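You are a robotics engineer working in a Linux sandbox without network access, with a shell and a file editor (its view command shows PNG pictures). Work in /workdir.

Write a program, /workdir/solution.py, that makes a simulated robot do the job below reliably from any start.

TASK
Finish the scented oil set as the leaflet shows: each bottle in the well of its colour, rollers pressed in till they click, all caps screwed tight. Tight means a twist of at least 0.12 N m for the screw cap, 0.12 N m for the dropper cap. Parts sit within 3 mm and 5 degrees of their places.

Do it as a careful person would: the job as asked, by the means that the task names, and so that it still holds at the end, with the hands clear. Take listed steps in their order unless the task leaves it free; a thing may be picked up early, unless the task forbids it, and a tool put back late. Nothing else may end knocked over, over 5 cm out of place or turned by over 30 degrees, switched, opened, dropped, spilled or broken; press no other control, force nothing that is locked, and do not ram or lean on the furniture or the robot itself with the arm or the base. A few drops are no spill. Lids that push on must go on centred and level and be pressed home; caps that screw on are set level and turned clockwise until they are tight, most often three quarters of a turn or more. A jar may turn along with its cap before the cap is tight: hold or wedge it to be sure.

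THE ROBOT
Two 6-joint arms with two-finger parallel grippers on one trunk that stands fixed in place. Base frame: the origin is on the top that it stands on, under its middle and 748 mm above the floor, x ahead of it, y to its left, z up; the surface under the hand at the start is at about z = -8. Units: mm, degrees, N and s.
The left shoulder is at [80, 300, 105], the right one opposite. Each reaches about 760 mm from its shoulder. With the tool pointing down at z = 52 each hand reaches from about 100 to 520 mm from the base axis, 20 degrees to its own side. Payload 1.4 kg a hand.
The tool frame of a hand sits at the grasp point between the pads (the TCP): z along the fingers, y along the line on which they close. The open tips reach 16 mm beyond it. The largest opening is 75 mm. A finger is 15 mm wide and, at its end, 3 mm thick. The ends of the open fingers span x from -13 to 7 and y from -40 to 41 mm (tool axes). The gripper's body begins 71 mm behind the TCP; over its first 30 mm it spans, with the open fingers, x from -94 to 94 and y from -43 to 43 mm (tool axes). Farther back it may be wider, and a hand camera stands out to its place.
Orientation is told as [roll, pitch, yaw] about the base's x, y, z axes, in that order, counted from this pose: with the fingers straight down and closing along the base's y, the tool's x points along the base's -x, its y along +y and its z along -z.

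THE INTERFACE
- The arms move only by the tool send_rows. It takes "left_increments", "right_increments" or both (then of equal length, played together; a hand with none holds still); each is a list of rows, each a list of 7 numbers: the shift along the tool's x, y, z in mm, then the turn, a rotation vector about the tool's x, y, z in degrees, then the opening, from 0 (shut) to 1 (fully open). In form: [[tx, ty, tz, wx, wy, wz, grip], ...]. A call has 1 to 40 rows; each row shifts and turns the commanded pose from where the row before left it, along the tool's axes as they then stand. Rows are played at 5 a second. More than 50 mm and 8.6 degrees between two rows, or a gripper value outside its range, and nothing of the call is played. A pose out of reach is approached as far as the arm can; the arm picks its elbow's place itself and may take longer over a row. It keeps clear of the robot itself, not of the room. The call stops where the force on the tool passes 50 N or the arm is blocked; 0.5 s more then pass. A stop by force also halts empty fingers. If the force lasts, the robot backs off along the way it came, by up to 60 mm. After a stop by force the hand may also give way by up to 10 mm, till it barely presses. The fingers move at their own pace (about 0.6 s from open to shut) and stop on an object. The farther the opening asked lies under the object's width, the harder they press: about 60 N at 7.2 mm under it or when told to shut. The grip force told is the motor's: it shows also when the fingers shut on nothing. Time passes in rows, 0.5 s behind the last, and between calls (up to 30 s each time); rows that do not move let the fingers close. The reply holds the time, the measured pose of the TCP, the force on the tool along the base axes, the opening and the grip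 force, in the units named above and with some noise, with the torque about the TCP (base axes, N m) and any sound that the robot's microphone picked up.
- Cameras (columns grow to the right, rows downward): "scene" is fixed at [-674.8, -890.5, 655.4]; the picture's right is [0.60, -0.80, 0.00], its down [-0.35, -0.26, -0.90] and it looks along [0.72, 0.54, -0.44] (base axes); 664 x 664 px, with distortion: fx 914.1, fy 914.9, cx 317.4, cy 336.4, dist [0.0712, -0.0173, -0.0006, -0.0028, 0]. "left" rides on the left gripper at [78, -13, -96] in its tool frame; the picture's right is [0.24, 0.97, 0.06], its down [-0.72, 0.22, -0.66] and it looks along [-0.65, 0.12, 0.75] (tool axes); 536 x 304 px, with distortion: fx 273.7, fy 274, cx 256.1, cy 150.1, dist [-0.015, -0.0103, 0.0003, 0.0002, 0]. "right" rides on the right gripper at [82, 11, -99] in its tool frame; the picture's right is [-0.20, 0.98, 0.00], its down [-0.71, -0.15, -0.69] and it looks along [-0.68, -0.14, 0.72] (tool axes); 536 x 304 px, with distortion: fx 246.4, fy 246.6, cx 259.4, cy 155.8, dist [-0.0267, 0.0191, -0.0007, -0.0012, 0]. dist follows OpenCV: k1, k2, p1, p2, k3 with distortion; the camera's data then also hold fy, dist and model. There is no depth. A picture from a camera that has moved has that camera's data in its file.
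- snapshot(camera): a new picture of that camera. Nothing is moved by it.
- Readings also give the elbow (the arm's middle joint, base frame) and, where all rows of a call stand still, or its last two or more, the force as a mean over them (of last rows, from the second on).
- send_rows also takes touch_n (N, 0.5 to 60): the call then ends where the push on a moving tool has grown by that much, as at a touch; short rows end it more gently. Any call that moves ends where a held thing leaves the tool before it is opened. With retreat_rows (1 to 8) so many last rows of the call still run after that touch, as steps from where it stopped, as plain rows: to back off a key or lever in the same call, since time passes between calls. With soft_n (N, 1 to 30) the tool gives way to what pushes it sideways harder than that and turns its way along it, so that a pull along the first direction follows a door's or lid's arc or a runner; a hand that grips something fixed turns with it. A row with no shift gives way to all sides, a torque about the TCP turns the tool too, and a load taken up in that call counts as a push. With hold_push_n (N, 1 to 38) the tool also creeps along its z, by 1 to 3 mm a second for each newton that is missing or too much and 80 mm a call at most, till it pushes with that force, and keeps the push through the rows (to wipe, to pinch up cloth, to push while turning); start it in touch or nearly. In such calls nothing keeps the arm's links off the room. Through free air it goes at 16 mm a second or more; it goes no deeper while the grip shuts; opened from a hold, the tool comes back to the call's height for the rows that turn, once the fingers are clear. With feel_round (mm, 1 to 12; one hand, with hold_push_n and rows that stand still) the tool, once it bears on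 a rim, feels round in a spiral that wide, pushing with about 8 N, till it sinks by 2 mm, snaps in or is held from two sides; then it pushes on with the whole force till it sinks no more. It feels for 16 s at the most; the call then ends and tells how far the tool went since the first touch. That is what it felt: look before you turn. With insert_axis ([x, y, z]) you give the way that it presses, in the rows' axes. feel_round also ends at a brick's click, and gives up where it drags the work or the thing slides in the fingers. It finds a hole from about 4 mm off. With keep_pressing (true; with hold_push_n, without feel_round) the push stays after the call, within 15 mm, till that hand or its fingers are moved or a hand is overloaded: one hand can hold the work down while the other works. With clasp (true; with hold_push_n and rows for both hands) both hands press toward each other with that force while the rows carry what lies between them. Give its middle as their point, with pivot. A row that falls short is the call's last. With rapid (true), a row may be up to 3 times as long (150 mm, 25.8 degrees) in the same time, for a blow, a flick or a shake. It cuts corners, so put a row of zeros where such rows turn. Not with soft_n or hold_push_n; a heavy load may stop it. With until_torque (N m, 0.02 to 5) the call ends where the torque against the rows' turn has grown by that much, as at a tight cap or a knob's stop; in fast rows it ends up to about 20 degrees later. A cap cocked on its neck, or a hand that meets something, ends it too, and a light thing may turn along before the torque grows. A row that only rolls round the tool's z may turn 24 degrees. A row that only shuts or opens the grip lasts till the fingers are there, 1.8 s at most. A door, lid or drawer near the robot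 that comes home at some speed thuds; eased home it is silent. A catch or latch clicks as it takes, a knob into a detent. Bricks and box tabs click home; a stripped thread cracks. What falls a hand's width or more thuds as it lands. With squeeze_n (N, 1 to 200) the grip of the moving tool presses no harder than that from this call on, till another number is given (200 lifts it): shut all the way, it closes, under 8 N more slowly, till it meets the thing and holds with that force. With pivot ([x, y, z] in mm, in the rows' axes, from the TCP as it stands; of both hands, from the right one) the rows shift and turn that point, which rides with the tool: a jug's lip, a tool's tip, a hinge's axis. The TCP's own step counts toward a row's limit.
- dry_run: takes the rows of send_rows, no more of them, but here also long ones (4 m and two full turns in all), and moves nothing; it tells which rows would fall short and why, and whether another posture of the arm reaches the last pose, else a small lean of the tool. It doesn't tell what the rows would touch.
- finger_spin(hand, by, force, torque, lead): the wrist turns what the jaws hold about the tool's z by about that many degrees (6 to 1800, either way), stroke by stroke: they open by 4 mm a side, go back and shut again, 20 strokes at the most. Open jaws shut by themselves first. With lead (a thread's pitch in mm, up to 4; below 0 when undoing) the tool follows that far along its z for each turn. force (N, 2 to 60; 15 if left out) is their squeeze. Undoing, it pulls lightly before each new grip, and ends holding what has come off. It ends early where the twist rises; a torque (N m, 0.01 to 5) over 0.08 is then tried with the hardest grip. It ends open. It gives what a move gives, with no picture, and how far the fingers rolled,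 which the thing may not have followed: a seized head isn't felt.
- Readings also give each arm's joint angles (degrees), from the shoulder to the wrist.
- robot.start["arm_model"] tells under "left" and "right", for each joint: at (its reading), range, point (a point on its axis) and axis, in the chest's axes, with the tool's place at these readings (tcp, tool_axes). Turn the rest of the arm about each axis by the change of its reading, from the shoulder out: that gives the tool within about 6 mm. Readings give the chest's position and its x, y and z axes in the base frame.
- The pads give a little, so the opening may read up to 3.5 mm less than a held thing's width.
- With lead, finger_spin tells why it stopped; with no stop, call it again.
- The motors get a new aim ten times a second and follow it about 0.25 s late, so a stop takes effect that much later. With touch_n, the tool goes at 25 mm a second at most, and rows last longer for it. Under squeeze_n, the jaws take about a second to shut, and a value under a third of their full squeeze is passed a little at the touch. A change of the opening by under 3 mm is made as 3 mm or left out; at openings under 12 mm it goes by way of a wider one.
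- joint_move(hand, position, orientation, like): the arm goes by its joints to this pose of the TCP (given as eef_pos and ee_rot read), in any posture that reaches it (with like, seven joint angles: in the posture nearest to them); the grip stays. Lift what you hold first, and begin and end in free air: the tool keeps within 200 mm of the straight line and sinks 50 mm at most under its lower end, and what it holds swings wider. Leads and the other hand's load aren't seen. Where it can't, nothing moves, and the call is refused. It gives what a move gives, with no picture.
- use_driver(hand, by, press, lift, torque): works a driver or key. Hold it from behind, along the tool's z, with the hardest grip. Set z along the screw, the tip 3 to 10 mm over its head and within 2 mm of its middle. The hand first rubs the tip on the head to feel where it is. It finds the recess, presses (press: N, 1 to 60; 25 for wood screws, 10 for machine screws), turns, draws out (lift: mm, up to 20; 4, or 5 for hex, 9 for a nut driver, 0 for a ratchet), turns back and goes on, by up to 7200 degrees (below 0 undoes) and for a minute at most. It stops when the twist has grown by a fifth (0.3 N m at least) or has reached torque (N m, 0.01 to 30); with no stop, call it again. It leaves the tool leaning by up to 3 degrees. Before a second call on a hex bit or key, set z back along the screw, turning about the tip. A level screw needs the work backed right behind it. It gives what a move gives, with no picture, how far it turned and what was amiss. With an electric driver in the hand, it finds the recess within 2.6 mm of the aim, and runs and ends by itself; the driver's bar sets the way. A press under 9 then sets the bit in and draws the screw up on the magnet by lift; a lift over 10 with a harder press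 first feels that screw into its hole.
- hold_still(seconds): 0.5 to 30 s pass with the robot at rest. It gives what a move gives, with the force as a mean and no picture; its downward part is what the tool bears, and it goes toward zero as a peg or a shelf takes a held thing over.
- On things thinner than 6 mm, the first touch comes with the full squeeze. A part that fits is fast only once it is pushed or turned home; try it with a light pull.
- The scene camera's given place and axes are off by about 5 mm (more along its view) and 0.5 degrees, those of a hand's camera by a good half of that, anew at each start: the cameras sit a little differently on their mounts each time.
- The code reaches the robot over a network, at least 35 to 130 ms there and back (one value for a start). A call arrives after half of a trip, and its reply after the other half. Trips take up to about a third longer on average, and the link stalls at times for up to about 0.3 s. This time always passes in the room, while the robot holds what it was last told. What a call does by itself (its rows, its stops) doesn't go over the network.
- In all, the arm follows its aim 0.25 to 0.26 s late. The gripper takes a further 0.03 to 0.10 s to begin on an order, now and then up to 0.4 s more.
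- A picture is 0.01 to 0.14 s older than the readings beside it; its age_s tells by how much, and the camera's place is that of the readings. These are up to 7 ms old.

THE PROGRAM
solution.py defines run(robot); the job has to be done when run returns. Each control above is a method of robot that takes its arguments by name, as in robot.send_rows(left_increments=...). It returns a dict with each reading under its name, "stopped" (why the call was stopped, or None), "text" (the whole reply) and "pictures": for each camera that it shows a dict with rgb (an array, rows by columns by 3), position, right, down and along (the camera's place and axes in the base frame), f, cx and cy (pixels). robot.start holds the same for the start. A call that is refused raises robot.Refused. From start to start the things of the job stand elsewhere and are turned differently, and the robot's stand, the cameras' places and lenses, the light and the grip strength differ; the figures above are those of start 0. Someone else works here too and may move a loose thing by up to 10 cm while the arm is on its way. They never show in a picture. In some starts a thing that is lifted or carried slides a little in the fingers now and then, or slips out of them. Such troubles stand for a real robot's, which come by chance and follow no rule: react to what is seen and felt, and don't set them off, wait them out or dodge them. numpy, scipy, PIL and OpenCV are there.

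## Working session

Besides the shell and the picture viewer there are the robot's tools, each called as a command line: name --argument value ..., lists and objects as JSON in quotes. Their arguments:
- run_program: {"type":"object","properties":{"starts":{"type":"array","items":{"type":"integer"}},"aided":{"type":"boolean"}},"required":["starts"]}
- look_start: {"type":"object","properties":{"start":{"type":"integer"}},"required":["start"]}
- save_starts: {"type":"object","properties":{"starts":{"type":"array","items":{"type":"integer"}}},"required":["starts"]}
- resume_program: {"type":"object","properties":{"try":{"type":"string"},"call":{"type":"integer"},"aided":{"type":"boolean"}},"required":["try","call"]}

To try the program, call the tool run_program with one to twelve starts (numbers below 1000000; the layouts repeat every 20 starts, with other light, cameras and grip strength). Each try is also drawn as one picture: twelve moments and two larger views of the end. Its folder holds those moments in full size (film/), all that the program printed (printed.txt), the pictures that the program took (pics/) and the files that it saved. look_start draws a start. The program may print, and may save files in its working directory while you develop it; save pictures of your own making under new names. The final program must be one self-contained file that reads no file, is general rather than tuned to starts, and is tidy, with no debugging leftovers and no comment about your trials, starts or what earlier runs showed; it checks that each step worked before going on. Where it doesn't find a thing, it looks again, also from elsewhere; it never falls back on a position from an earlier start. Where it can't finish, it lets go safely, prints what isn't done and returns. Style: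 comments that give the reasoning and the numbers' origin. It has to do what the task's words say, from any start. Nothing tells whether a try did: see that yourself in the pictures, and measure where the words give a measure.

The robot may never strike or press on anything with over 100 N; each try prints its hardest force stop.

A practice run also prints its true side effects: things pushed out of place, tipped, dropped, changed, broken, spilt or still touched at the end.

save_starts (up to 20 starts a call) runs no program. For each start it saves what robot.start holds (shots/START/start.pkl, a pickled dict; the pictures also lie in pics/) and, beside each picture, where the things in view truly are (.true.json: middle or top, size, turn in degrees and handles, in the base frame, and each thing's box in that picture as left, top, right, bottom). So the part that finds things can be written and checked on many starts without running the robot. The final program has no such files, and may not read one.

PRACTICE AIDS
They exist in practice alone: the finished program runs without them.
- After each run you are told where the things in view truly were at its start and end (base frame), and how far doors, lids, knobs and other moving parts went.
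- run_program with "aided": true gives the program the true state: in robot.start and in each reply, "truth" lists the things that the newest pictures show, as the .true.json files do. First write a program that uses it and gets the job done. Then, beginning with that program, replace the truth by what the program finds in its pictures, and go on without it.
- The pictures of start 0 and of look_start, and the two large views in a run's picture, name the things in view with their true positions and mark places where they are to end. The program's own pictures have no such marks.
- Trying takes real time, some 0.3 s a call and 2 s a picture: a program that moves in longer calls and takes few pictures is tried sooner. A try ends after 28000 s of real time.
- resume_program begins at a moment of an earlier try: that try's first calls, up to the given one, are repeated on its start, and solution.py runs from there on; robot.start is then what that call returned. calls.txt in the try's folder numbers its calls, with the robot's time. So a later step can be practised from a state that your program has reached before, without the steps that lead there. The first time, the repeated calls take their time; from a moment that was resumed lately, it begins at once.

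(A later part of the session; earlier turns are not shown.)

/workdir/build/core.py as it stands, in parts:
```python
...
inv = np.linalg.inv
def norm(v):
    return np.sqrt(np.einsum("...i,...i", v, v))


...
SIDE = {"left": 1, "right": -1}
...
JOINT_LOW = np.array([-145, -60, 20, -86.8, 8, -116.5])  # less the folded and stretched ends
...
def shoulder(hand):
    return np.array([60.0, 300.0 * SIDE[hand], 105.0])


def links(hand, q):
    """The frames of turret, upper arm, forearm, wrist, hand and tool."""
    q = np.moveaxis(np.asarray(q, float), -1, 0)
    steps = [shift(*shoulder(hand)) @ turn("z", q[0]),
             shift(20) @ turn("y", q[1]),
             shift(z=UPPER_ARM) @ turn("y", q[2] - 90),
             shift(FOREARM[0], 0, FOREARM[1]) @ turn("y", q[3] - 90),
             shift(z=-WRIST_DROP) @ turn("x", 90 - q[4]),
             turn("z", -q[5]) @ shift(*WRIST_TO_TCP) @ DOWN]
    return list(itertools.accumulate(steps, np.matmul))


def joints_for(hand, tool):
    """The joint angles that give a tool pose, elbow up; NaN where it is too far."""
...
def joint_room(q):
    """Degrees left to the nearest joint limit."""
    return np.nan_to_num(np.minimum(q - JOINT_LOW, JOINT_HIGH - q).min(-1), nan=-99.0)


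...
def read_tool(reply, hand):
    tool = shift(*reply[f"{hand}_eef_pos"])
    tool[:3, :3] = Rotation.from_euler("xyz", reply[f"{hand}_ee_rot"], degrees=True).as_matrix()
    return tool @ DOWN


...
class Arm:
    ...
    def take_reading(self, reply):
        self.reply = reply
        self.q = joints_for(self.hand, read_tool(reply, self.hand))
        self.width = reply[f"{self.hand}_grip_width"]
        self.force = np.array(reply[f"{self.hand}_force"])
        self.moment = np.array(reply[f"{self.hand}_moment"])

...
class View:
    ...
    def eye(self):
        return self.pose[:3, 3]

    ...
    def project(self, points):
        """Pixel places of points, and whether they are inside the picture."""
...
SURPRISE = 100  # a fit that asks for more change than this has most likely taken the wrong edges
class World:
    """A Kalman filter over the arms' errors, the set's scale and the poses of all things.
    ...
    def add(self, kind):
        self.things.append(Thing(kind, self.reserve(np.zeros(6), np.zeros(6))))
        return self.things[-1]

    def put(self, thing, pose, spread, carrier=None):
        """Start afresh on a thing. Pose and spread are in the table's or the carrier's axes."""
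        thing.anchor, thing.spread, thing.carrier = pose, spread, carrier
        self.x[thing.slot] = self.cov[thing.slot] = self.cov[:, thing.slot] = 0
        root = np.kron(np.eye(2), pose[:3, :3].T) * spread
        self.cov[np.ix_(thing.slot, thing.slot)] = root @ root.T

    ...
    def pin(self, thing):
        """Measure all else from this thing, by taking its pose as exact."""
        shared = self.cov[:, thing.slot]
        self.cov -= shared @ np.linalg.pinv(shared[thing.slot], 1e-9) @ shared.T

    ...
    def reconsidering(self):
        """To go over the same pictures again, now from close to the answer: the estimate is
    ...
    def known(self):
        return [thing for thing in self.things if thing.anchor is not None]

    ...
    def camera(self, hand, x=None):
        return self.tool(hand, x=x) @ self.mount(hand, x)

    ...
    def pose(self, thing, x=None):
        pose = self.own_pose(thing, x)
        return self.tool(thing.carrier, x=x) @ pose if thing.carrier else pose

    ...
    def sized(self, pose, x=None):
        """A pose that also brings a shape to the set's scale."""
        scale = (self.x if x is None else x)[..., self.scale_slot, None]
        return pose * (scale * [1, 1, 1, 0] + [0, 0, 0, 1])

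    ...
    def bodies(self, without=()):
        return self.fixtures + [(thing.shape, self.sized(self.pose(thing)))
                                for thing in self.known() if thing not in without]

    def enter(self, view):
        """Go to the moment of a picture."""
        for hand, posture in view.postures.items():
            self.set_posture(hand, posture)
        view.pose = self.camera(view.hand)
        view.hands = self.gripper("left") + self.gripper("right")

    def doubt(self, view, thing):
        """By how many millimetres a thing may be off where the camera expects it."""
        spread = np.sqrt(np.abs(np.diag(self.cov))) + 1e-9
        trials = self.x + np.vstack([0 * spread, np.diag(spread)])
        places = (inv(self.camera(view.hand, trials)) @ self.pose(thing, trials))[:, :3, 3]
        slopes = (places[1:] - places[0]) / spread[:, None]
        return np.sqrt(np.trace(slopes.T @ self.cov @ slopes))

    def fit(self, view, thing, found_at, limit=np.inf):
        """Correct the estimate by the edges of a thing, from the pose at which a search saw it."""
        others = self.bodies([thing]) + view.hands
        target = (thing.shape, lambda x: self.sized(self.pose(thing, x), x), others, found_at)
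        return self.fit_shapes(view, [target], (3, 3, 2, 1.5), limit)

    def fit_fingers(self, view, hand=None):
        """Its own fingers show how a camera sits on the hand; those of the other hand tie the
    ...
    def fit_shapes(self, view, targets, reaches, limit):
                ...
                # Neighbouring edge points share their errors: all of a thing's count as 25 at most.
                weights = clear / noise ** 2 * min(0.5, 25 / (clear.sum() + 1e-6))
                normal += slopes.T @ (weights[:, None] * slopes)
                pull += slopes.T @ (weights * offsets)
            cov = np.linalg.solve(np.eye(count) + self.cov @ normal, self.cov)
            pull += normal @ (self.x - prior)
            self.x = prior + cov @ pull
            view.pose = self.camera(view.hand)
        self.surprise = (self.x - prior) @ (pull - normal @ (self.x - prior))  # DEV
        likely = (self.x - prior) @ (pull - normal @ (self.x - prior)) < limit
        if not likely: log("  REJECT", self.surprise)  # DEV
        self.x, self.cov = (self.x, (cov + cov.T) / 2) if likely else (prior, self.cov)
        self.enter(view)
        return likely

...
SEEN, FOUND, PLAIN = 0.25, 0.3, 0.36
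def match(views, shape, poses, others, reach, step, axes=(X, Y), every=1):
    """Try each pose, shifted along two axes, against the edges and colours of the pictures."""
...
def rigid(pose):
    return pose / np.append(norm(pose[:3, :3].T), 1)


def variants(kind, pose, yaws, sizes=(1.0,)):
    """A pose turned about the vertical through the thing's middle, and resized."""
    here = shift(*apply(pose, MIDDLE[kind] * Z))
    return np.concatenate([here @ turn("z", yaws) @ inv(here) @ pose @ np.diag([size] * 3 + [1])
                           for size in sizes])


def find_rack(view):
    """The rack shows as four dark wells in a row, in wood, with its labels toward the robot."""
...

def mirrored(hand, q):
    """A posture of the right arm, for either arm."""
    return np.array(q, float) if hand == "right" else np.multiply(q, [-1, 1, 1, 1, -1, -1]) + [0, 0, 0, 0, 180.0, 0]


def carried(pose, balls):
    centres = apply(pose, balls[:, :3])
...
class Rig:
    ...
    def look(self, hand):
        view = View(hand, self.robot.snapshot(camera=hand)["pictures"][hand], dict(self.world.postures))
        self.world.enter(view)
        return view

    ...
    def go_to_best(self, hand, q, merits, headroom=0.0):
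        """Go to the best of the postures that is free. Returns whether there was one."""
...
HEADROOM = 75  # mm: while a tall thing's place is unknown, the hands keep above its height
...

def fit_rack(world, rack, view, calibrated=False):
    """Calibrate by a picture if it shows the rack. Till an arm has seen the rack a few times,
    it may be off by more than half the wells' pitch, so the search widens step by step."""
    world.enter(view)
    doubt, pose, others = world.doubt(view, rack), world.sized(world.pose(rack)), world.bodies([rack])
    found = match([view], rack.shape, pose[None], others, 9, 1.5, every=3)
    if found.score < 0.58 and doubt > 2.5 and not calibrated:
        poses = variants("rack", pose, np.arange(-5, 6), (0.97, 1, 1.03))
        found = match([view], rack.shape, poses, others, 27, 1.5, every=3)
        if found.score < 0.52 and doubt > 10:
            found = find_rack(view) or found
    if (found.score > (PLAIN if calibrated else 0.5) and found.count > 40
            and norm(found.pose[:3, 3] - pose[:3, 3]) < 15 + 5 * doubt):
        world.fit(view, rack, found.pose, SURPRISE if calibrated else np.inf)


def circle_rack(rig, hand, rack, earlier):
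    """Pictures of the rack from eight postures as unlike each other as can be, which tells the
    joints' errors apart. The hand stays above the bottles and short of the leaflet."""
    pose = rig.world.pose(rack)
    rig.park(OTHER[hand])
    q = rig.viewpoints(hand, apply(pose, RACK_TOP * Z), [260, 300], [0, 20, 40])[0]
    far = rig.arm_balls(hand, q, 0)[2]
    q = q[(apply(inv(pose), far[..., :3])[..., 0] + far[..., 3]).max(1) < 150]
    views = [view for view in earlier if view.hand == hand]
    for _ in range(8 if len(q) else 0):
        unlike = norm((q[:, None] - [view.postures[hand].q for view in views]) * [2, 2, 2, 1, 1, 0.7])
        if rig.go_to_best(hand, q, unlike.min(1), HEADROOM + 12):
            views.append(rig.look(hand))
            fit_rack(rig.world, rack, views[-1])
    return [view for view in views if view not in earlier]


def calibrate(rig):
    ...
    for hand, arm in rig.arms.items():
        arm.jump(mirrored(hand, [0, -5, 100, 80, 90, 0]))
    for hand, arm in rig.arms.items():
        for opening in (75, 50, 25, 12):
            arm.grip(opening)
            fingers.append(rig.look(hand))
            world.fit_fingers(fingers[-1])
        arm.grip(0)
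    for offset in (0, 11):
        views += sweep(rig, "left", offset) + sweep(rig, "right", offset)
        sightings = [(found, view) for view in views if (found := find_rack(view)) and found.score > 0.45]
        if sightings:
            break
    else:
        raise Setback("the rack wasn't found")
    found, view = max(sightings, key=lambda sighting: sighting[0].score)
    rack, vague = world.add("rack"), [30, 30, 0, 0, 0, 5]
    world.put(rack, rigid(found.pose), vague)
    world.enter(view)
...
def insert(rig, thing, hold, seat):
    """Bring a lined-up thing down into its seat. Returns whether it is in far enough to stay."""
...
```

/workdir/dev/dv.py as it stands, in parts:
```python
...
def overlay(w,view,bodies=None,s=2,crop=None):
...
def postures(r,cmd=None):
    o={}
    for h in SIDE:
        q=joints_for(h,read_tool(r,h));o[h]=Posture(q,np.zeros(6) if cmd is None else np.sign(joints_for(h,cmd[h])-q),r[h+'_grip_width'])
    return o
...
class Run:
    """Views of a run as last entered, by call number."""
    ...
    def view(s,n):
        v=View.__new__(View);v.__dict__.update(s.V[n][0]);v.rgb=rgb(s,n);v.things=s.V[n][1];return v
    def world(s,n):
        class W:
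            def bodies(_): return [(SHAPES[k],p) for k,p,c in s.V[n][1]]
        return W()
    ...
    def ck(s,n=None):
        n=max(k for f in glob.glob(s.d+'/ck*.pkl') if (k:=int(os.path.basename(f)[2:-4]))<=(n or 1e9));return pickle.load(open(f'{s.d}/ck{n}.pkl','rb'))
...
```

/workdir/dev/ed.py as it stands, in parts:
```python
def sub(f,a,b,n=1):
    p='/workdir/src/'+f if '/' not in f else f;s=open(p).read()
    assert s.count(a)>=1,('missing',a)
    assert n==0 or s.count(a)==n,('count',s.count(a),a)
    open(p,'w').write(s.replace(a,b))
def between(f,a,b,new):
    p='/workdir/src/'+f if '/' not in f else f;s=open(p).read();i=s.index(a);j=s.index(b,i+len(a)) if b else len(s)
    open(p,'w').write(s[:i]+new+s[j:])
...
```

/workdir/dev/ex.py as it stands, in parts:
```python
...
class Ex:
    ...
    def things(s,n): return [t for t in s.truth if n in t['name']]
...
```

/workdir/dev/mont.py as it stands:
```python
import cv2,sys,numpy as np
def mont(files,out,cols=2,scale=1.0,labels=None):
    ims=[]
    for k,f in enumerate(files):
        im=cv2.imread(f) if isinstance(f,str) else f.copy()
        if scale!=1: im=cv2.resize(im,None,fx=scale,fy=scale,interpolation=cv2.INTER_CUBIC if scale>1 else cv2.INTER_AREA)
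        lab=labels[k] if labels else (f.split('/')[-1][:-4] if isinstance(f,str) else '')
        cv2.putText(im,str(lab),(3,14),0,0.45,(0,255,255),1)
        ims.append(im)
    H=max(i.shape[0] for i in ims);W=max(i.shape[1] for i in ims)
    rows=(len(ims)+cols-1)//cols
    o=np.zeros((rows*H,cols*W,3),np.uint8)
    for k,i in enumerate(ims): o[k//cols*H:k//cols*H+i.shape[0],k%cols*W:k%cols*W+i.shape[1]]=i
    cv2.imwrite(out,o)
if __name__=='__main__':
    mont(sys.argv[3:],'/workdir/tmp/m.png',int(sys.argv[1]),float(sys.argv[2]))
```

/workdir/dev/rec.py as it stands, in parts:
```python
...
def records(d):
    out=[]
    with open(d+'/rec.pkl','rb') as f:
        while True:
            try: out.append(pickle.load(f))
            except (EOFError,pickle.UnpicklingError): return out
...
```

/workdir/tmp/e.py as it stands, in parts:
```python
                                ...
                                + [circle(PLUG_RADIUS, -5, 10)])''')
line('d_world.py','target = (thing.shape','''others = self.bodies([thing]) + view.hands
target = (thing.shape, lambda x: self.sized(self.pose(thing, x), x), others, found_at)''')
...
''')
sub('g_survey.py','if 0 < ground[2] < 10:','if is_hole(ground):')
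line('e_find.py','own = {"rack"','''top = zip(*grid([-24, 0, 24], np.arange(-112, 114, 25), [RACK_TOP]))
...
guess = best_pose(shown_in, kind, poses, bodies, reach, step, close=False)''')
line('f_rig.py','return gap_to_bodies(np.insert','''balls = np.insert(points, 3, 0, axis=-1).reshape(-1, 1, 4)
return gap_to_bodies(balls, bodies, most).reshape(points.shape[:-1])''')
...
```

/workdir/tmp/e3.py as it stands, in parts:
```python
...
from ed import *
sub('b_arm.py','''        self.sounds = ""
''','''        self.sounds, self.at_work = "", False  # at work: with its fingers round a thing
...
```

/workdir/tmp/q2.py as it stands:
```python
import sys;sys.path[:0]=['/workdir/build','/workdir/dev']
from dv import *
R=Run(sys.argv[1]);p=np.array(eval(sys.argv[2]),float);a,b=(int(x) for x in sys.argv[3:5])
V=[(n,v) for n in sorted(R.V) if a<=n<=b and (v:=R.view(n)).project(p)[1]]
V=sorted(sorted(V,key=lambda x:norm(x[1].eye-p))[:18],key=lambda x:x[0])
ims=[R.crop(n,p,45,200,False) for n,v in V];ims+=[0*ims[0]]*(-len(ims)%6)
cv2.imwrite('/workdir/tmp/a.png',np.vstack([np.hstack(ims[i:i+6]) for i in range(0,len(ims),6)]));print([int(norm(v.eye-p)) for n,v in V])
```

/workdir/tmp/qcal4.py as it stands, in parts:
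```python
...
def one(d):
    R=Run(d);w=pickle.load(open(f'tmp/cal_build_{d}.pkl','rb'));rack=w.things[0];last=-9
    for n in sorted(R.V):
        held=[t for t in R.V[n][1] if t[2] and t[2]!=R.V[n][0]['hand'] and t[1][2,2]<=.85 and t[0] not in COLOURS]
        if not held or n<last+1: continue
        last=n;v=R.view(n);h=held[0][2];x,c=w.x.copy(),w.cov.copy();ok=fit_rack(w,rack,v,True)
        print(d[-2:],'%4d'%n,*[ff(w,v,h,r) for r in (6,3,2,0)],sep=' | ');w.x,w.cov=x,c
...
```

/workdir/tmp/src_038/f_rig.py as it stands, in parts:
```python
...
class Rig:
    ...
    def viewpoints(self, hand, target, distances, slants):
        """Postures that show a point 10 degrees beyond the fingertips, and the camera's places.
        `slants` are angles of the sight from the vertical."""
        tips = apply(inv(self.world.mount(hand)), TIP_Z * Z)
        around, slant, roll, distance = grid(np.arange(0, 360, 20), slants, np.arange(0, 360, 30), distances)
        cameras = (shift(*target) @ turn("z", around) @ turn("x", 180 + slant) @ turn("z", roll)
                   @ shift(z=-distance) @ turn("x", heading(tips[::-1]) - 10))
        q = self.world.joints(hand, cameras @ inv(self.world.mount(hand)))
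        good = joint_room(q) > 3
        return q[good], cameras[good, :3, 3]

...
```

View /workdir/tmp/a.png

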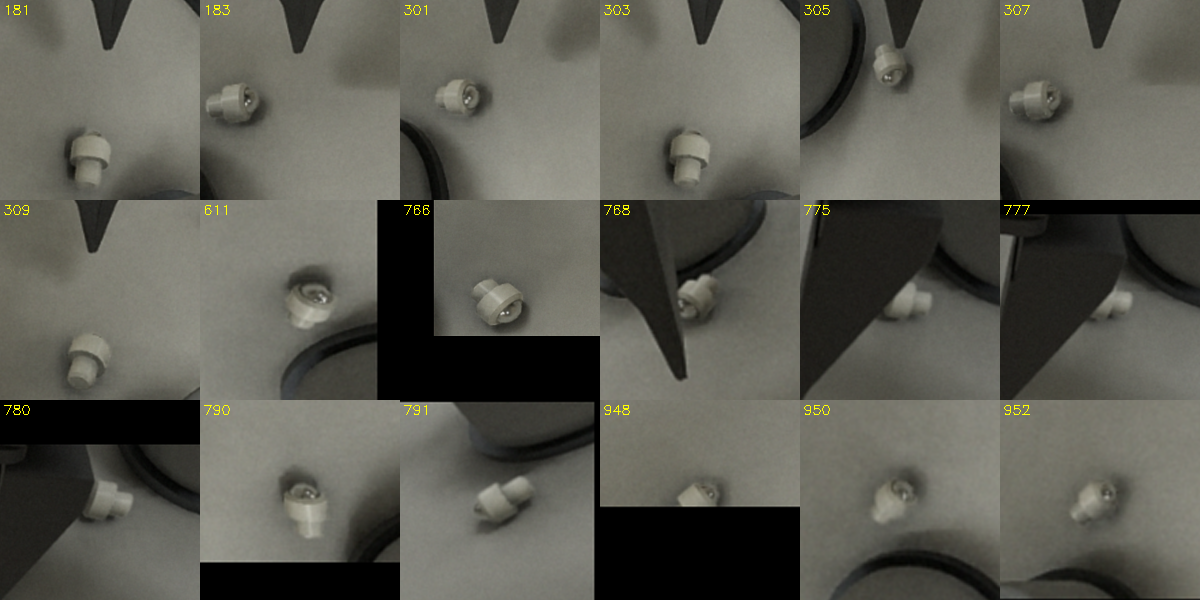

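```bash
cd /workdir && cat > tmp/q3.py <<'EOF'
import sys;sys.path[:0]=['/workdir/build','/workdir/dev']
from dv import *
R=Run('038_start72')
for n in (391,593,739,846):
    w=R.ck(n).world;print(n,'stand',w.x[w.stand_slot],w.scale,w.pose(w.things[0])[:3,3])
    for h in SIDE: print('  ',h,{k:w.x[s].round(2).tolist() for k,s in w.slots[h].items() if k in('zero','registration','sag','mount')})
for n in (181,183,301,305,611,766,950): v=R.view(n);print(n,v.hand,v.postures[v.hand].q.round())
print([(n,R.V[n][0]['hand'][0]) for n in sorted(R.V) if 75<n<121])
EOF
python3 tmp/q3.py | cut -c1-250; awk '$1<121' runs/038_start72/log.txt | grep -v finger | cut -c1-150 | head -20; grep -c REJECT runs/038_*/log.txt
```

```text
391 stand [5.19] 1.0643522388401707 [278.08 296.86   0.  ]
   left {'zero': [1.19, -0.21, -0.5, -4.96, 1.5, 2.11], 'sag': [0.0, 0.05, 0.02, 0.47, 0.61, 0.7], 'registration': [1.17, -1.9, -0.56, 0.08, 0.08, -0.4], 'mount': [3.13, 1.65, 1.84, 0.17, -0.0, 0.17]}
   right {'zero': [0.0, 0.0, -0.0, -0.0, 0.0, -0.0], 'sag': [0.0, 0.05, 0.04, 0.42, 0.68, 0.7], 'registration': [-0.0, -0.0, 0.0, 0.0, 0.0, -0.0], 'mount': [0.33, -1.99, -2.93, 0.05, 0.37, -0.27]}
593 stand [5.92] 1.0639899249385794 [278.08 296.86   0.  ]
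   left {'zero': [1.26, -0.21, -0.42, -5.01, 1.52, 2.29], 'sag': [0.0, 0.05, 0.02, 0.48, 0.61, 0.7], 'registration': [1.18, -1.81, -1.32, 0.08, 0.03, -0.4], 'mount': [2.84, 1.68, 1.77, 0.16, 0.1, 0.05]}
   right {'zero': [0.01, 0.55, 1.02, 3.63, 0.83, 0.39], 'sag': [0.0, 0.04, 0.05, 0.37, 0.23, 0.7], 'registration': [-2.02, -1.18, 1.28, 0.15, 0.69, 0.01], 'mount': [0.36, -2.12, -2.95, -0.01, 0.36, -0.27]}
739 stand [4.91] 1.0641734715749989 [278.08 296.86   0.  ]
   left {'zero': [1.24, -0.22, -0.32, -5.04, 1.52, 2.29], 'sag': [0.0, 0.05, 0.0, 0.45, 0.55, 0.7], 'registration': [1.11, -1.79, -0.41, 0.08, 0.06, -0.36], 'mount': [2.92, 1.71, 1.68, 0.14, 0.07, 0.07]}
   right {'zero': [0.01, 0.66, 0.65, 4.24, 1.03, 0.35], 'sag': [0.0, 0.02, 0.04, 0.32, 0.17, 0.7], 'registration': [-1.43, -0.96, 1.06, 0.28, 0.44, 0.06], 'mount': [0.26, -2.14, -2.96, -0.02, 0.4, -0.27]}
846 stand [4.17] 1.064048393344576 [278.08 296.86   0.  ]
   left {'zero': [1.23, -0.24, -0.3, -5.07, 1.53, 2.28], 'sag': [0.0, 0.05, 0.0, 0.42, 0.54, 0.7], 'registration': [1.13, -1.78, 0.24, 0.07, 0.05, -0.36], 'mount': [2.95, 1.73, 1.59, 0.12, 0.05, 0.08]}
   right {'zero': [-0.34, 0.63, 0.88, 3.82, 1.05, 0.48], 'sag': [0.0, 0.03, 0.03, 0.5, 0.25, 0.7], 'registration': [-0.92, -0.8, 1.25, 0.35, 0.37, 0.03], 'mount': [0.2, -1.9, -2.95, 0.11, 0.42, -0.27]}
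181 right [ 61.  21. 107.  76.  70. 104.]
183 right [ 73. -10. 134.  34.  81.  39.]
301 right [ 57.   5. 127.  38.  53.  12.]
305 right [ 71.  36.  85.  83.  59. -45.]
611 right [ 20.   9. 153. -36.  12. 102.]
766 right [ 80.  15. 105.  54. 106.  14.]
950 right [ 17.   3. 130.  81.  49.  10.]
[(76, 'r'), (78, 'r'), (80, 'r'), (82, 'r'), (84, 'r'), (87, 'r'), (89, 'r'), (91, 'r'), (93, 'r'), (95, 'r'), (97, 'r'), (99, 'r'), (101, 'r'), (105, 'l'), (107, 'l'), (109, 'l'), (111, 'l'), (113, 'l'), (115, 'l'), (117, 'l'), (119, 'l')]
119 holder 0.39 0.39
119 labels [1272, 164, 0, 0, 910, 95, 0, 0, 887]
runs/038_start61/log.txt:0
runs/038_start63/log.txt:1
runs/038_start64/log.txt:0
runs/038_start67/log.txt:1
runs/038_start70/log.txt:0
runs/038_start72/log.txt:0
runs/038_start75/log.txt:0
runs/038_start78/log.txt:0
```

```bash
cd /workdir && cat > tmp/q3.py <<'EOF'
import sys;sys.path[:0]=['/workdir/build','/workdir/dev']
from dv import *
R=Run('038_start72');w=R.ck(391).world;rack=w.things[0];ims=[]
for n in [n for n in sorted(R.V) if 50<n<103 and R.V[n][0]['hand']=='right']:
    v=R.view(n);w.enter(v);pose=w.sized(w.pose(rack))
    if not v.project(pose[:3,3])[1]: continue
    a=match([v],rack.shape,variants("rack", pose, np.arange(-5, 6), (0.97, 1, 1.03)),[],27,1.5,every=3);b=find_rack(v)
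    print(n,v.postures['right'].q.round(),'doubt %.0f'%w.doubt(v,rack),'%.2f'%a.score,a.count,(a.pose-pose)[:2,3],b and ('%.2f'%b.score,b.count,(b.pose-pose)[:2,3],norm(b.pose[:3,0]).round(2)))
    ims.append(overlay(w,v,s=1))
ims=ims[-9:];ims+=[0*ims[0]]*(-len(ims)%3);cv2.imwrite('tmp/a.png',np.vstack([np.hstack(ims[i:i+3]) for i in range(0,len(ims),3)]))
EOF
python3 tmp/q3.py | cut -c1-250
```

```text
66 [ 45. -20. 108.  76.  45. 100.] doubt 39 0.27 83.0 [10.5 -4.5] ('0.20', np.float64(108.0), array([ 27.92, -61.86]), np.float64(1.07))
87 [58. 54. 32. 64. 66. 89.] doubt 24 0.34 93.0 [ 0. 27.] ('0.49', np.float64(79.0), array([ 1.92, 31.14]), np.float64(1.14))
89 [  71.   35.   60.   55.   93. -102.] doubt 29 0.29 111.0 [-21.  27.] ('0.22', np.float64(115.0), array([ 23.92, 231.14]), np.float64(0.87))
91 [60. 21. 95. 16. 69. 88.] doubt 27 0.28 103.0 [-6. 18.] ('0.25', np.float64(77.0), array([ 68.92, 236.14]), np.float64(0.94))
93 [  80.   22.   91.   26.  111. -107.] doubt 30 0.26 109.0 [-18. -24.] ('0.25', np.float64(107.0), array([-19.08,  -3.86]), np.float64(1.08))
95 [ 52.  37.  64.  43.  54. 111.] doubt 23 0.39 86.0 [-7.5 24. ] ('0.15', np.float64(108.0), array([333.92, 143.14]), np.float64(0.91))
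97 [60. 38. 55. 53. 69. 58.] doubt 26 0.29 116.0 [-7.5 22.5] ('0.45', np.float64(115.0), array([-0.08, 37.14]), np.float64(1.15))
99 [ 79.  42.  46.  65. 106. -77.] doubt 30 0.32 99.0 [-18.  27.] ('0.35', np.float64(95.0), array([-15.08, -22.86]), np.float64(1.11))
101 [ 64.  37.  58.  51.  79. 112.] doubt 27 0.29 77.0 [-10.5  27. ] ('0.27', np.float64(91.0), array([-12.08, -24.86]), np.float64(0.93))
```

View /workdir/tmp/a.png

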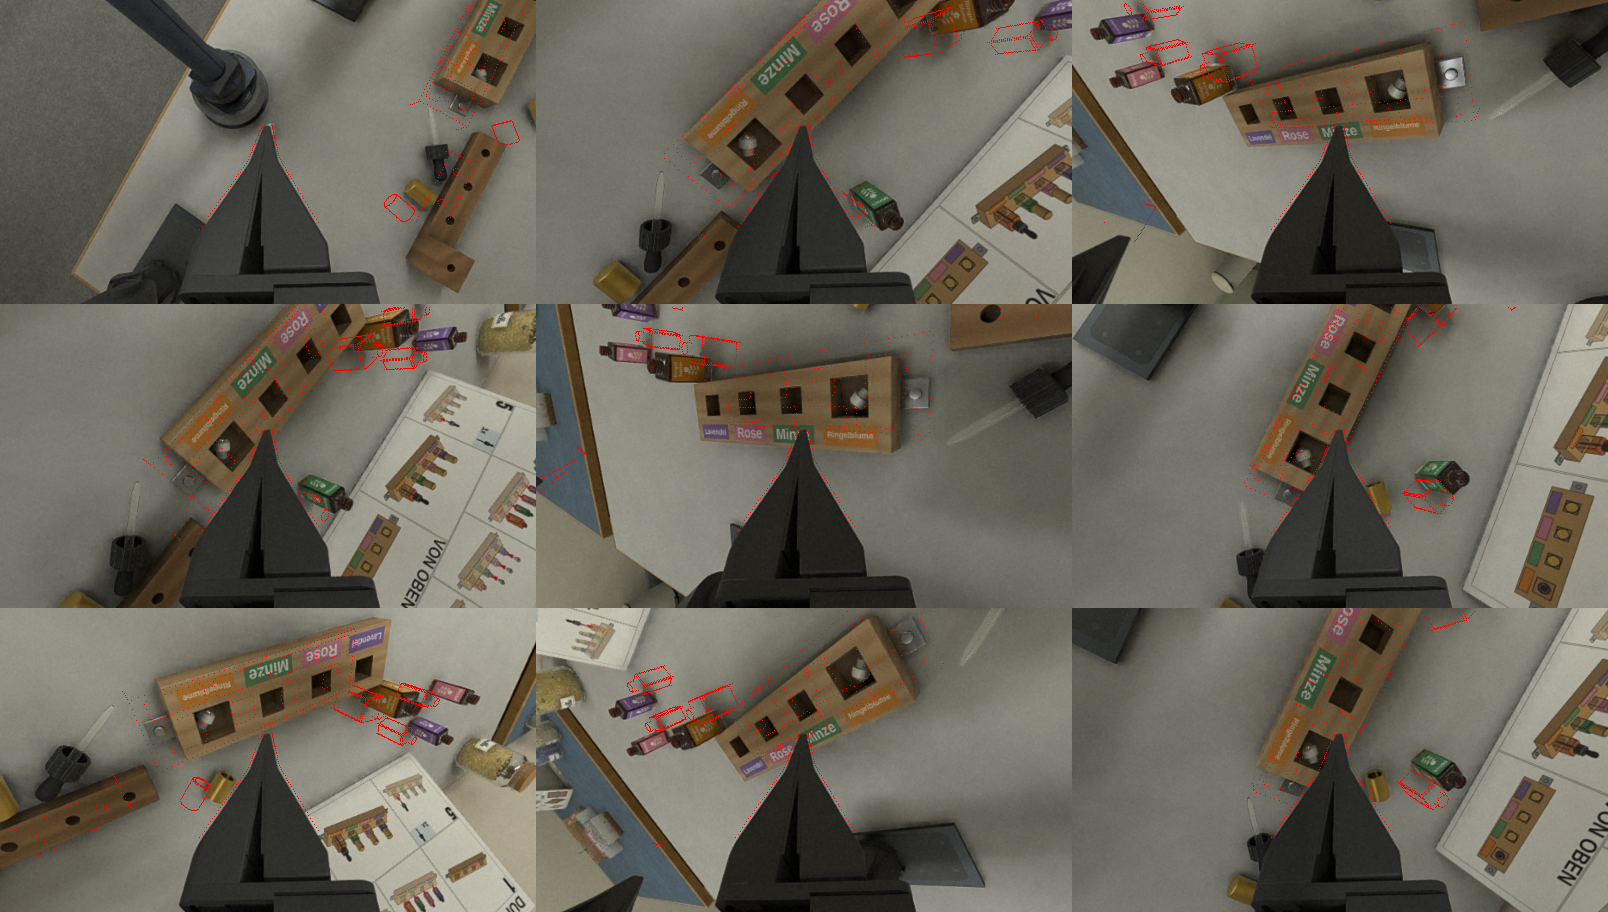

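```bash
cd /workdir && python3 - <<'EOF'
import sys;sys.path.insert(0,'dev')
from ed import *
sub('b_arm.py','''        self.q = joints_for(self.hand, read_tool(reply, self.hand))
''','''        self.q = joints_for(self.hand, read_tool(reply, self.hand))
        if not self.q[2] > JOINT_LOW[2]:  # the tool's pose is the finer reading, but not for a straight elbow
            self.q = mirrored(self.hand, np.delete(reply[f"{self.hand}_joint angles"], 2))
''')
m='''def mirrored(hand, q):
    """A posture of the right arm, for either arm."""
    return np.array(q, float) if hand == "right" else np.multiply(q, [-1, 1, 1, 1, -1, -1]) + [0, 0, 0, 0, 180.0, 0]


'''
sub('f_rig.py',m,'')
sub('b_arm.py','def links(hand, q):',m+'def links(hand, q):')
between('d_world.py','    def doubt(self, view, thing):','    def fit(self','''    def possible_poses(self, view, thing):
        """Some poses at which a thing may appear in a picture, for all that is known."""
        trials = np.random.default_rng(0).multivariate_normal(self.x, self.cov, 200, "ignore", method="eigh")
        return view.pose @ inv(self.camera(view.hand, trials)) @ self.sized(self.pose(thing, trials), trials)

    def doubt(self, view, thing):
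        """By how many millimetres a thing may be off where the camera expects it."""
        return norm(self.possible_poses(view, thing)[:, :3, 3].std(0))

''')
between('g_survey.py','def fit_rack(','def circle_rack(','''def fit_rack(world, rack, view, calibrated=False):
    """Calibrate by a picture if it shows the rack, and return whether it does. Till an arm has seen
    the rack, its view may be some centimetres off and askew, so the search closes in step by step."""
    world.enter(view)
    pose, others = world.sized(world.pose(rack)), world.bodies([rack])
    found = match([view], rack.shape, pose[None], others, 9, 1.5, every=3)
    if found.score < 0.58 and found.count > 15 and not calibrated and world.doubt(view, rack) > 2.5:
        changes = inv(pose) @ world.possible_poses(view, rack) - np.eye(4)
        for share, reach in ((1.2, 12), (0.4, 7.5), (0.15, 4.5)):
            found = match([view], rack.shape, pose + share * pose @ changes, others, reach, 1.5, every=3)
            pose = found.pose
    return (found.score > (PLAIN if calibrated else 0.5) and found.count > 40
            and world.fit(view, rack, found.pose, SURPRISE if calibrated else np.inf))


''')
sub('g_survey.py','''    views = [view for view in earlier if view.hand == hand]
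    for _ in range(8 if len(q) else 0):
''','''    views, fitted = [view for view in earlier if view.hand == hand], 0
    for _ in range(14 if len(q) else 0):
''')
sub('g_survey.py','''        if rig.go_to_best(hand, q, unlike.min(1), HEADROOM + 12):
            views.append(rig.look(hand))
            fit_rack(rig.world, rack, views[-1])
''','''        if fitted < 8 and rig.go_to_best(hand, q, unlike.min(1), HEADROOM + 12):
            views.append(rig.look(hand))
            fitted += fit_rack(rig.world, rack, views[-1])
''')
sub('g_survey.py','    for offset in (0, 11):','    for offset, least in ((0, 0.45), (11, PLAIN)):')
sub('g_survey.py','and found.score > 0.45]','and found.score > least]')
EOF
./build.sh; cat > tmp/qcal5.py <<'EOF'
"""Offline: the calibration on recorded survey pictures; which pictures fit."""
import sys;sys.path[:0]=['/workdir/build','/workdir/dev']
import core
from dv import *
def one(d):
    R=Run(d);t0=time.time()
    ns=sorted(R.V);first=min(int(l.split()[0]) for l in R.log if ' holder ' in l)
    V=[R.view(n) for n in ns if n<=first];fingers,sw,circ=V[:8],V[8:38],V[38:]
    w=World(R.R[0])
    for v in fingers: w.fit_fingers(v)
    for v in sw: w.enter(v)
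    old=R.V[ns[-1]][1][0][1]
    found,view=max([(f,v) for v in sw if v.project(old[:3,3])[1] and (f:=find_rack(v))],key=lambda s:s[0].score)
    rack,vague=w.add('rack'),[30,30,0,0,0,5];w.put(rack,rigid(found.pose),vague);w.enter(view);w.fit(view,rack,found.pose);s='';S=[]
    def f(v):
        ok=fit_rack(w,rack,v);S.append(w.surprise if ok else 0);return v.hand[0] if ok else '.' if v.project(old[:3,3])[1] else ''
    for v in sorted(sw,key=lambda v:norm(v.eye-found.pose[:3,3])): s+=f(v)
    s+=' '
    for v in circ: s+=f(v)
    s+=' | '
    with w.reconsidering():
        w.put(rack,w.pose(rack),vague)
        for v in fingers: w.fit_fingers(v)
        for v in circ+sw: s+=f(v)
    w.pin(rack);n=len(w.usual);z=(w.x[:n]-w.usual)/np.sqrt(w.first_doubt+1e-12)
    pickle.dump(w,open(f'tmp/cal_build_{d}.pkl','wb'))
    print(d,'%.2f'%found.score,s,'surprise',int(max(S)),int(np.mean([x for x in S[-46:] if x])),'chi',int(z@z),int(time.time()-t0),flush=True)
for d in sys.argv[1:]: one(d)
EOF
ls -d runs/03[4-8]_* | xargs -n1 basename | while read d; do [ -f runs/$d/from.txt ] || echo $d; done > tmp/list.txt; wc -l tmp/list.txt; python3 - <<'EOF'
import sys;sys.path[:0]=['/workdir/build','/workdir/dev']
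from dv import *
R=records('/workdir/runs/038_start64')
for n in (250,300): print(joints_for('left',read_tool(R[n][2],'left')),mirrored('left',np.delete(R[n][2]['left_joint angles'],2))) if R[n][0]!='snapshot' else 0
EOF
tac tmp/list.txt | head -24 | timeout 560 xargs -P2 -n1 python3 tmp/qcal5.py 2>&1 | cut -c1-160
```

```text
28 tmp/list.txt
[-53.33  27.18  77.04  66.86  80.07 -51.06] [-53.3  27.1  77.1  66.8  80.1 -51.1]
038_start78 0.71 l..l..lrrlrr rrrrrrrrllllllll | rrrrrrrrllllllllllll....rrrr surprise 2 0 chi 28 12
038_start75 0.65 rlrrll..rlrll rrrrrrrrllllllll | rrrrrrrrllllllllllllll.rrrrr. surprise 11 0 chi 26 13
038_start72 0.61 lll.l.lr rrrrrrrrl.llllll | rrrrrrrrlllllllllll.ll.r surprise 56 8 chi 59 11
038_start70 0.65 ll..rlrrl.rl rrrrrrrrllllllll | rrrrrrrrlllllllllllll..rrrr. surprise 4 0 chi 12 10
038_start67 0.65 .l...lrlrlrr rrrrrrrrllllllll | rrrrrrrrlllllllllllll...rrrr surprise 12 1 chi 30 13
038_start64 0.67 rrlrl.lr.lrr rrrrrrrrllllllll | rrrrrrrrllllllllllll.rrrrrr. surprise 2 0 chi 13 13
038_start63 0.66 l.ll..rrll rrrrrrrrllllllll | rrrrrrrrlllllllllllll...rr surprise 2 0 chi 17 9
038_start61 0.65 lrllrrl.rlr rrrrrrrrllllllll | rrrrrrrrlllllllllllll.rrrrr. surprise 3 0 chi 10 10
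037_start58 0.61 l..l..rrllrr rrrrrrrrllllllll | rrrrrrrrllllllllllll....rrrr surprise 4 0 chi 18 11
037_start52 0.63 ll.ll..l.. rr.rrrrrllllllll | rrrrrrrrlllllllllll..ll.. surprise 37 2 chi 31 12
037_start49 0.72 llr.r.rl.rl rrrrrrrrllllllll | rrrrrrrrllllllllllll..rrrr. surprise 3 0 chi 21 14
037_start47 0.60 ll..l.rrlrlr rrrrrrrrllllllll | rrrrrrrrlllllllllllll...rrrr surprise 9 0 chi 29 13
037_start46 0.69 .r..lrllrrl rrrrrrrrllllllll | rrrrrrrrllllllllllllrrrr... surprise 2 0 chi 13 13
037_start43 0.70 ll.l..rrlrlrr rrrrrrrrllllllll | rrrrrrrrlllllllllllll...rrrrr surprise 1 0 chi 16 13
037_start41 0.71 rllrlr..lrlrl rrrrrrrrllllllll | rrrrrrrrllllllllllllll.rrrrr. surprise 2 0 chi 18 11
037_start40 0.68 rr..r.llrlrl rrrrrrrrllllllll | rrrrrrrrllllllllllllrrrrr... surprise 4 0 chi 17 11
036_start32 0.69 lll.l..l.r rrrrrrrrllllllll | rrrrrrrrlllllllllll..ll..r surprise 21 1 chi 29 12
036_start37 0.55 rlrlrlrl rrrrrrrrllllllll | rrrrrrrrllllllllllllrrrr surprise 6 0 chi 24 16
036_start26 0.64 r...rllrlrl rrrrrrrrllllllll | rrrrrrrrllllllllllllrrrr.... surprise 3 0 chi 14 15
036_start22 0.61 l.l..llrrr rrrrrrrrllllllll | rrrrrrrrllllllllllll.l.rrr surprise 7 1 chi 34 13
035_start39 0.66 lrllrr..lrlrl rrrrrrrrllllllll | rrrrrrrrllllllllllllll.rrrrr. surprise 3 0 chi 18 13
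035_start38 0.64 l..l.rrll rrrrrrrrllllllll | rrrrrrrrllllllllllll...rr surprise 5 0 chi 17 13
035_start37 0.58 rllrrlrl rrrrrrrrllllllll | rrrrrrrrllllllllllllrrrr surprise 6 0 chi 25 12
035_start35 0.64 lrllrr..rlrl rrrrrrrrllllllll | rrrrrrrrlllllllllllll.rrrrr. surprise 5 0 chi 22 13
```

```bash
cd /workdir && sed -e "s|ok=fit_rack(w,rack,v);S.append|ok=fit_rack(w,rack,v);q=v.postures[v.hand].q;ok and v.hand=='left' and print(v.n,q.round(),int(norm(links('left',q)[4][:2,3]-shoulder('left')[:2])),(w.true_joints('left',q,w.x)-q-w.joint_errors('left',q,v.postures['left'].way,w.x)).round(1),int(w.surprise),w.x[w.slots['left']['zero']].round(1));S.append|" tmp/qcal5.py > tmp/qcal6.py; python3 tmp/qcal6.py 038_start72 | cut -c1-150;  python3 tmp/qcal6.py 037_start52 | tail -n 15 | cut -c1-150
```

```text
36 [-45. -19. 107.  76.  45.  99.] 196 [-0.9 -1.5  0.7  1.2 -0.8 -1.3] 0 [-0.  -0.1 -0.  -1.5  0.8 -2.5]
38 [-25. -21. 108.  77.  44. 100.] 189 [-0.3 -1.5  0.7  1.1  0.1 -0.4] 4 [-0.  -0.6 -0.1 -2.1 -0.3 -1.8]
28 [ 34. -20. 108.  77. 136. -99.] 189 [ 3.5 -1.6 -0.3  5.3  0.3  4.1] 26 [-0.  -0.6  0.  -5.3  1.6  2.3]
26 [  60.  -19.  107.   76.  135. -100.] 196 [ 5.  -0.2 -1.4  6.1  0.7  6.1] 0 [-0.  -0.6  0.  -5.4  1.6  2.4]
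24 [  85.  -20.  108.   76.  134. -100.] 192 [ 5.9  1.  -2.4  6.   1.   7.1] 7 [-0.  -0.7  0.1 -5.4  1.7  2.1]
105 [ -24.  -56.  133.   77.   72. -110.] 59 [-6.1 -2.3 -2.2  7.1 -2.9 -6.3] 39 [-0.  -0.6 -0.  -5.5  1.6  2.1]
109 [  3. -38. 129.  74.  95.  89.] 121 [ 1.1 -4.3 -0.2  4.8 -0.2  0.7] 10 [-0.  -0.5  0.1 -5.6  1.6  1.9]
111 [-47. -42. 138.  77.  57.  82.] 103 [-6.6 -1.3 -1.   7.1 -0.7 -8. ] 6 [ 0.2 -0.5  0.1 -5.6  1.6  1.9]
113 [-12. -19. 116.  78.  80. -31.] 189 [-1.2 -4.2  1.5  3.3 -0.4 -1.3] 23 [ 0.3 -0.5  0.1 -5.5  1.5  1.9]
115 [ 58. -36. 140.  77. 129. -60.] 114 [ 6.  -0.4 -1.1  6.4 -0.3  8. ] 4 [ 0.5 -0.5  0.2 -5.7  1.5  1.9]
117 [   7.  -39.  123.   80.   94. -109.] 111 [ 0.7 -3.8 -0.6  4.6  0.   1.1] 20 [ 0.7 -0.5  0.1 -5.5  1.5  2. ]
119 [ -27.  -27.  116.   83.   71. -110.] 154 [-4.  -3.1  0.1  4.6 -0.7 -3.8] 18 [ 0.7 -0.5  0.  -5.5  1.6  1.9]
105 [ -24.  -56.  133.   77.   72. -110.] 59 [-8.  -2.2 -1.6  6.2 -3.4 -6.9] 0 [ 0.7 -0.5  0.1 -5.1  0.5  1.2]
107 [ 28. -48. 139.  69. 112. -50.] 94 [ 4.6 -4.4  0.1  5.2  2.2  5.1] 25 [ 0.8 -0.3 -0.4 -3.6  0.8  1.6]
109 [  3. -38. 129.  74.  95.  89.] 121 [-0.2 -5.3  1.   3.2  0.4  0.4] 10 [ 0.8 -0.2 -0.5 -3.8  0.7  1.8]
111 [-47. -42. 138.  77.  57.  82.] 103 [-7.5 -0.9 -0.7  6.1 -0.8 -8. ] 56 [ 1.1 -0.9 -0.  -4.6  1.   1.8]
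113 [-12. -19. 116.  78.  80. -31.] 189 [-2.5 -3.9  1.7  2.3 -0.2 -1.4] 9 [ 1.2 -0.8 -0.2 -4.5  1.1  1.8]
115 [ 58. -36. 140.  77. 129. -60.] 114 [ 5.3 -0.4 -0.4  5.7 -0.2  8. ] 21 [ 1.4 -0.6 -0.6 -4.7  1.3  1.7]
117 [   7.  -39.  123.   80.   94. -109.] 111 [-0.1 -4.1  0.3  3.8  0.3  1.3] 17 [ 1.5 -0.6 -0.5 -4.8  1.3  1.8]
119 [ -27.  -27.  116.   83.   71. -110.] 154 [-4.9 -3.4  1.   3.7 -0.5 -3.6] 19 [ 1.5 -0.5 -0.7 -4.7  1.4  1.8]
24 [  85.  -20.  108.   76.  134. -100.] 192 [ 4.9  1.3 -2.1  6.4  1.6  8. ] 12 [ 1.4 -0.4 -0.6 -4.9  1.4  2. ]
26 [  60.  -19.  107.   76.  135. -100.] 196 [ 4.3 -0.6 -0.8  6.7  1.4  7.4] 3 [ 1.4 -0.4 -0.6 -4.9  1.4  2.1]
28 [ 34. -20. 108.  77. 136. -99.] 189 [ 2.5 -2.5  0.5  5.6  0.9  5. ] 0 [ 1.4 -0.4 -0.6 -4.9  1.4  2.1]
36 [-45. -19. 107.  76.  45.  99.] 196 [-5.5 -1.8  0.   6.1 -1.2 -6. ] 1 [ 1.4 -0.3 -0.6 -4.9  1.4  2.1]
38 [-25. -21. 108.  77.  44. 100.] 189 [-3.9 -3.1  0.9  5.  -0.8 -3.9] 0 [ 1.4 -0.3 -0.6 -4.9  1.4  2.1]
038_start72 0.61 lll.l.lr rrrrrrrrl.llllll | rrrrrrrrlllllllllll.ll.r surprise 56 8 chi 59 6
119 [-63. -14. 133.  83.  47.  61.] 171 [-6.3 -0.3  0.5  5.7  2.1 -8. ] 6 [ 0.4 -0.5 -0.1 -5.4  1.6  2. ]
105 [ -9. -50. 137.  69.  80. -97.] 89 [-3.4 -5.5  0.2  5.9 -1.8 -3. ] 1 [ 0.4 -0.5 -0.3 -5.7  1.8  2.1]
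107 [-11. -23. 118.  79.  80.  -9.] 175 [-2.3 -4.8  2.4  3.  -0.7 -2.3] 3 [ 0.4 -0.5 -0.3 -5.5  1.7  2.1]
109 [  3. -42. 131.  73.  94.  89.] 111 [-0.6 -5.3  1.   4.2 -0.5 -0.4] 3 [ 0.4 -0.5 -0.4 -5.2  1.5  2. ]
111 [ 21. -12. 112.  83. 107.  37.] 211 [ 1.8 -4.8  3.1  2.  -0.3  1.9] 0 [ 0.4 -0.4 -0.3 -5.2  1.5  2. ]
113 [-42. -45. 138.  75.  60.  90.] 96 [-7.6 -1.8 -0.   6.  -1.7 -8. ] 5 [ 0.8 -0.6 -0.3 -5.1  1.5  1.9]
115 [ 51. -35. 137.  78. 125. -64.] 121 [ 6.  -1.8  0.2  5.9 -0.2  8. ] 1 [ 0.9 -0.5 -0.3 -5.2  1.5  1.9]
117 [ 19. -49. 129.  80. 104. -55.] 75 [ 3.6 -4.1 -0.4  5.2  1.3  4.3] 7 [ 0.9 -0.5 -0.1 -5.4  1.5  1.9]
119 [-63. -14. 133.  83.  47.  61.] 171 [-6.9 -0.3  0.5  5.7  2.2 -8. ] 2 [ 0.9 -0.6 -0.1 -5.4  1.5  2. ]
24 [  85.  -20.  108.   75.  135. -100.] 192 [ 5.3  1.1 -2.   6.3  1.6  8. ] 1 [ 0.9 -0.6 -0.1 -5.4  1.5  2. ]
26 [  59.  -19.  107.   77.  135. -100.] 196 [ 4.4 -1.  -0.7  6.5  1.1  7.2] 1 [ 0.9 -0.6 -0.1 -5.4  1.5  2. ]
28 [  33.  -20.  107.   77.  135. -100.] 189 [ 2.4 -2.9  0.6  5.1  0.6  4.4] 0 [ 0.9 -0.6 -0.1 -5.4  1.5  2. ]
36 [-46. -20. 108.  76.  44.  99.] 194 [-5.5 -1.4  0.   6.3 -1.5 -6.6] 3 [ 0.9 -0.5 -0.1 -5.4  1.5  2. ]
38 [-25. -20. 108.  76.  45. 100.] 193 [-3.8 -2.9  1.   5.  -1.1 -4.1] 0 [ 0.9 -0.6 -0.1 -5.4  1.5  2.1]
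037_start52 0.63 ll.ll..l.. rr.rrrrrllllllll | rrrrrrrrlllllllllll..ll.. surprise 37 2 chi 31 6
```

```bash
cd /workdir && python3 - <<'EOF'
import sys;sys.path.insert(0,'dev')
from ed import *
sub('f_rig.py','''        good = joint_room(q) > 3
        return q[good]''','''        # With the wrist over the shoulder, the arm's errors can't be foreseen well.
        good = (joint_room(q) > 3) & (norm((links(hand, q)[4][:, :3, 3] - shoulder(hand))[:, :2]) > 95)
        return q[good]''')
EOF
./build.sh; dev/lg2 038_start78 452 476 . 150 | head -24; dev/cl 038_start78 right 453 461 | cut -c1-150;  dev/cl 038_start78 right 475 476 | cut -c1-150; dev/cl 038_start78 right 604 605 | cut -c1-150; python3 tmp/q2.py 038_start78 17,-139,8 380 700; cat src/c_shapes.py | grep -n -A8 "ROBOT_BASE"
```

```text
452 plan roller [16. -141. 8.] 9.94 right lean 64 slack 11 w 16 4.73 5.11 3 rose
455 track right roller [.35 .36 .96] 137 3 [.02 -.19 3.15 -.07 0. 0.]
457 track right roller [.34 .35 .95] 125 6 [-.1 .31 -4.18 1.94 -0. -0.]
460 STOP ["right hand out of reach, approached as far as the arm can: row 3 (row 3: the arm would meet the robot's body; short by 3.0 mm and .0 degree
460 SETBACK the right arm was stopped: right hand out of reach, approached as far as the arm can
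468 confirm roller [17. -141. 8.] [.79 .46 .96] 146 [0. -1. -0.] -130
470 confirm roller [17. -141. 8.] [.7 .36 .97] 136 [-3. -4. -0.] -130
472 confirm roller [17. -141. 8.] [.61 .38 .97] 153 [0. -2. -0.] -124
472 track right roller [.35 .36 .96] 133 12 [.09 6.3 -.38 -2.16 0. 0.]
472 track right roller [.33 .34 .97] 140 72 [.57 -3.69 1.89 .06 0. -0.]
472 track right roller [.43 .44 .96] 149 18 [.11 -1.56 -.22 .14 0. -0.]
474 plan roller [17. -143. 7.] 8.91 right lean 72 slack 11 w 16 5.06 3.92 2 rose
475 STOP ["right hand out of reach, approached as far as the arm can: row 14 (row 14: the arm would meet the robot's body; short by 26.0 mm and 6.0 de
475 SETBACK the right arm was stopped: right hand out of reach, approached as far as the arm can
453 send 15 0.0 [19.8 -158.5 59.1] [1.4 -23.5 44.1] 0.0 42.4 [0.6 1.0 1.9] [-0.04 0.02 0.04]  
454 send 1 26.9 [19.0 -159.3 58.4] [1.3 -23.5 44.6] 27.0 0.0 [1.1 1.0 0.6] [-0.09 -0.02 -0.03]  
456 send 5 26.9 [16.9 -162.5 33.3] [-0.2 -23.0 45.6] 27.0 0.0 [1.2 -0.3 0.9] [-0.03 0.0 0.04]  
458 send 1 26.9 [18.1 -159.1 33.5] [0.6 -23.1 43.8] 27.0 0.0 [-1.6 1.2 0.2] [-0.05 -0.02 0.06]  
459 send 1 26.9 [20.1 -158.1 34.0] [0.9 -23.1 42.6] 27.0 0.1 [-0.1 1.0 -0.9] [0.01 0.02 0.05]  
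460 send 4 26.9 [19.5 -158.3 21.8] [0.5 -23.1 42.8] 27.0 0.0 [-0.1 0.5 0.3] [-0.07 0.01 0.03]  
461 send 1 26.9 [19.6 -158.3 21.8] [0.5 -23.1 42.8] 27.0 0.0 [0.0 0.3 2.1] [-0.03 0.01 0.05]  
475 send 15 72.0 [41.5 -152.1 68.9] [1.3 -15.3 41.0] 72.5 0.0 [1.6 0.4 1.4] [-0.03 0.06 0.01]  
476 join 0 None [41.5 -152.1 69.0] [1.4 -15.2 41.0] 72.5 0.2 [0.4 0.0 -0.4] [0.01 0.02 0.01]  
604 send 16 72.0 [19.3 -164.1 77.9] [1.1 -23.3 53.9] 72.5 0.0 [0.2 1.6 1.4] [-0.06 0.02 0.02]  
605 join 0 None [19.4 -164.1 77.9] [1.0 -23.2 53.9] 72.5 0.0 [0.1 0.6 0.0] [0.01 0.02 0.05]  
[171, 159, 192, 195, 192, 198, 197, 191, 198, 197, 191, 194, 193, 197, 195, 171, 149, 129]
248:ROBOT_BASE = robot_base()
249-
250-
```

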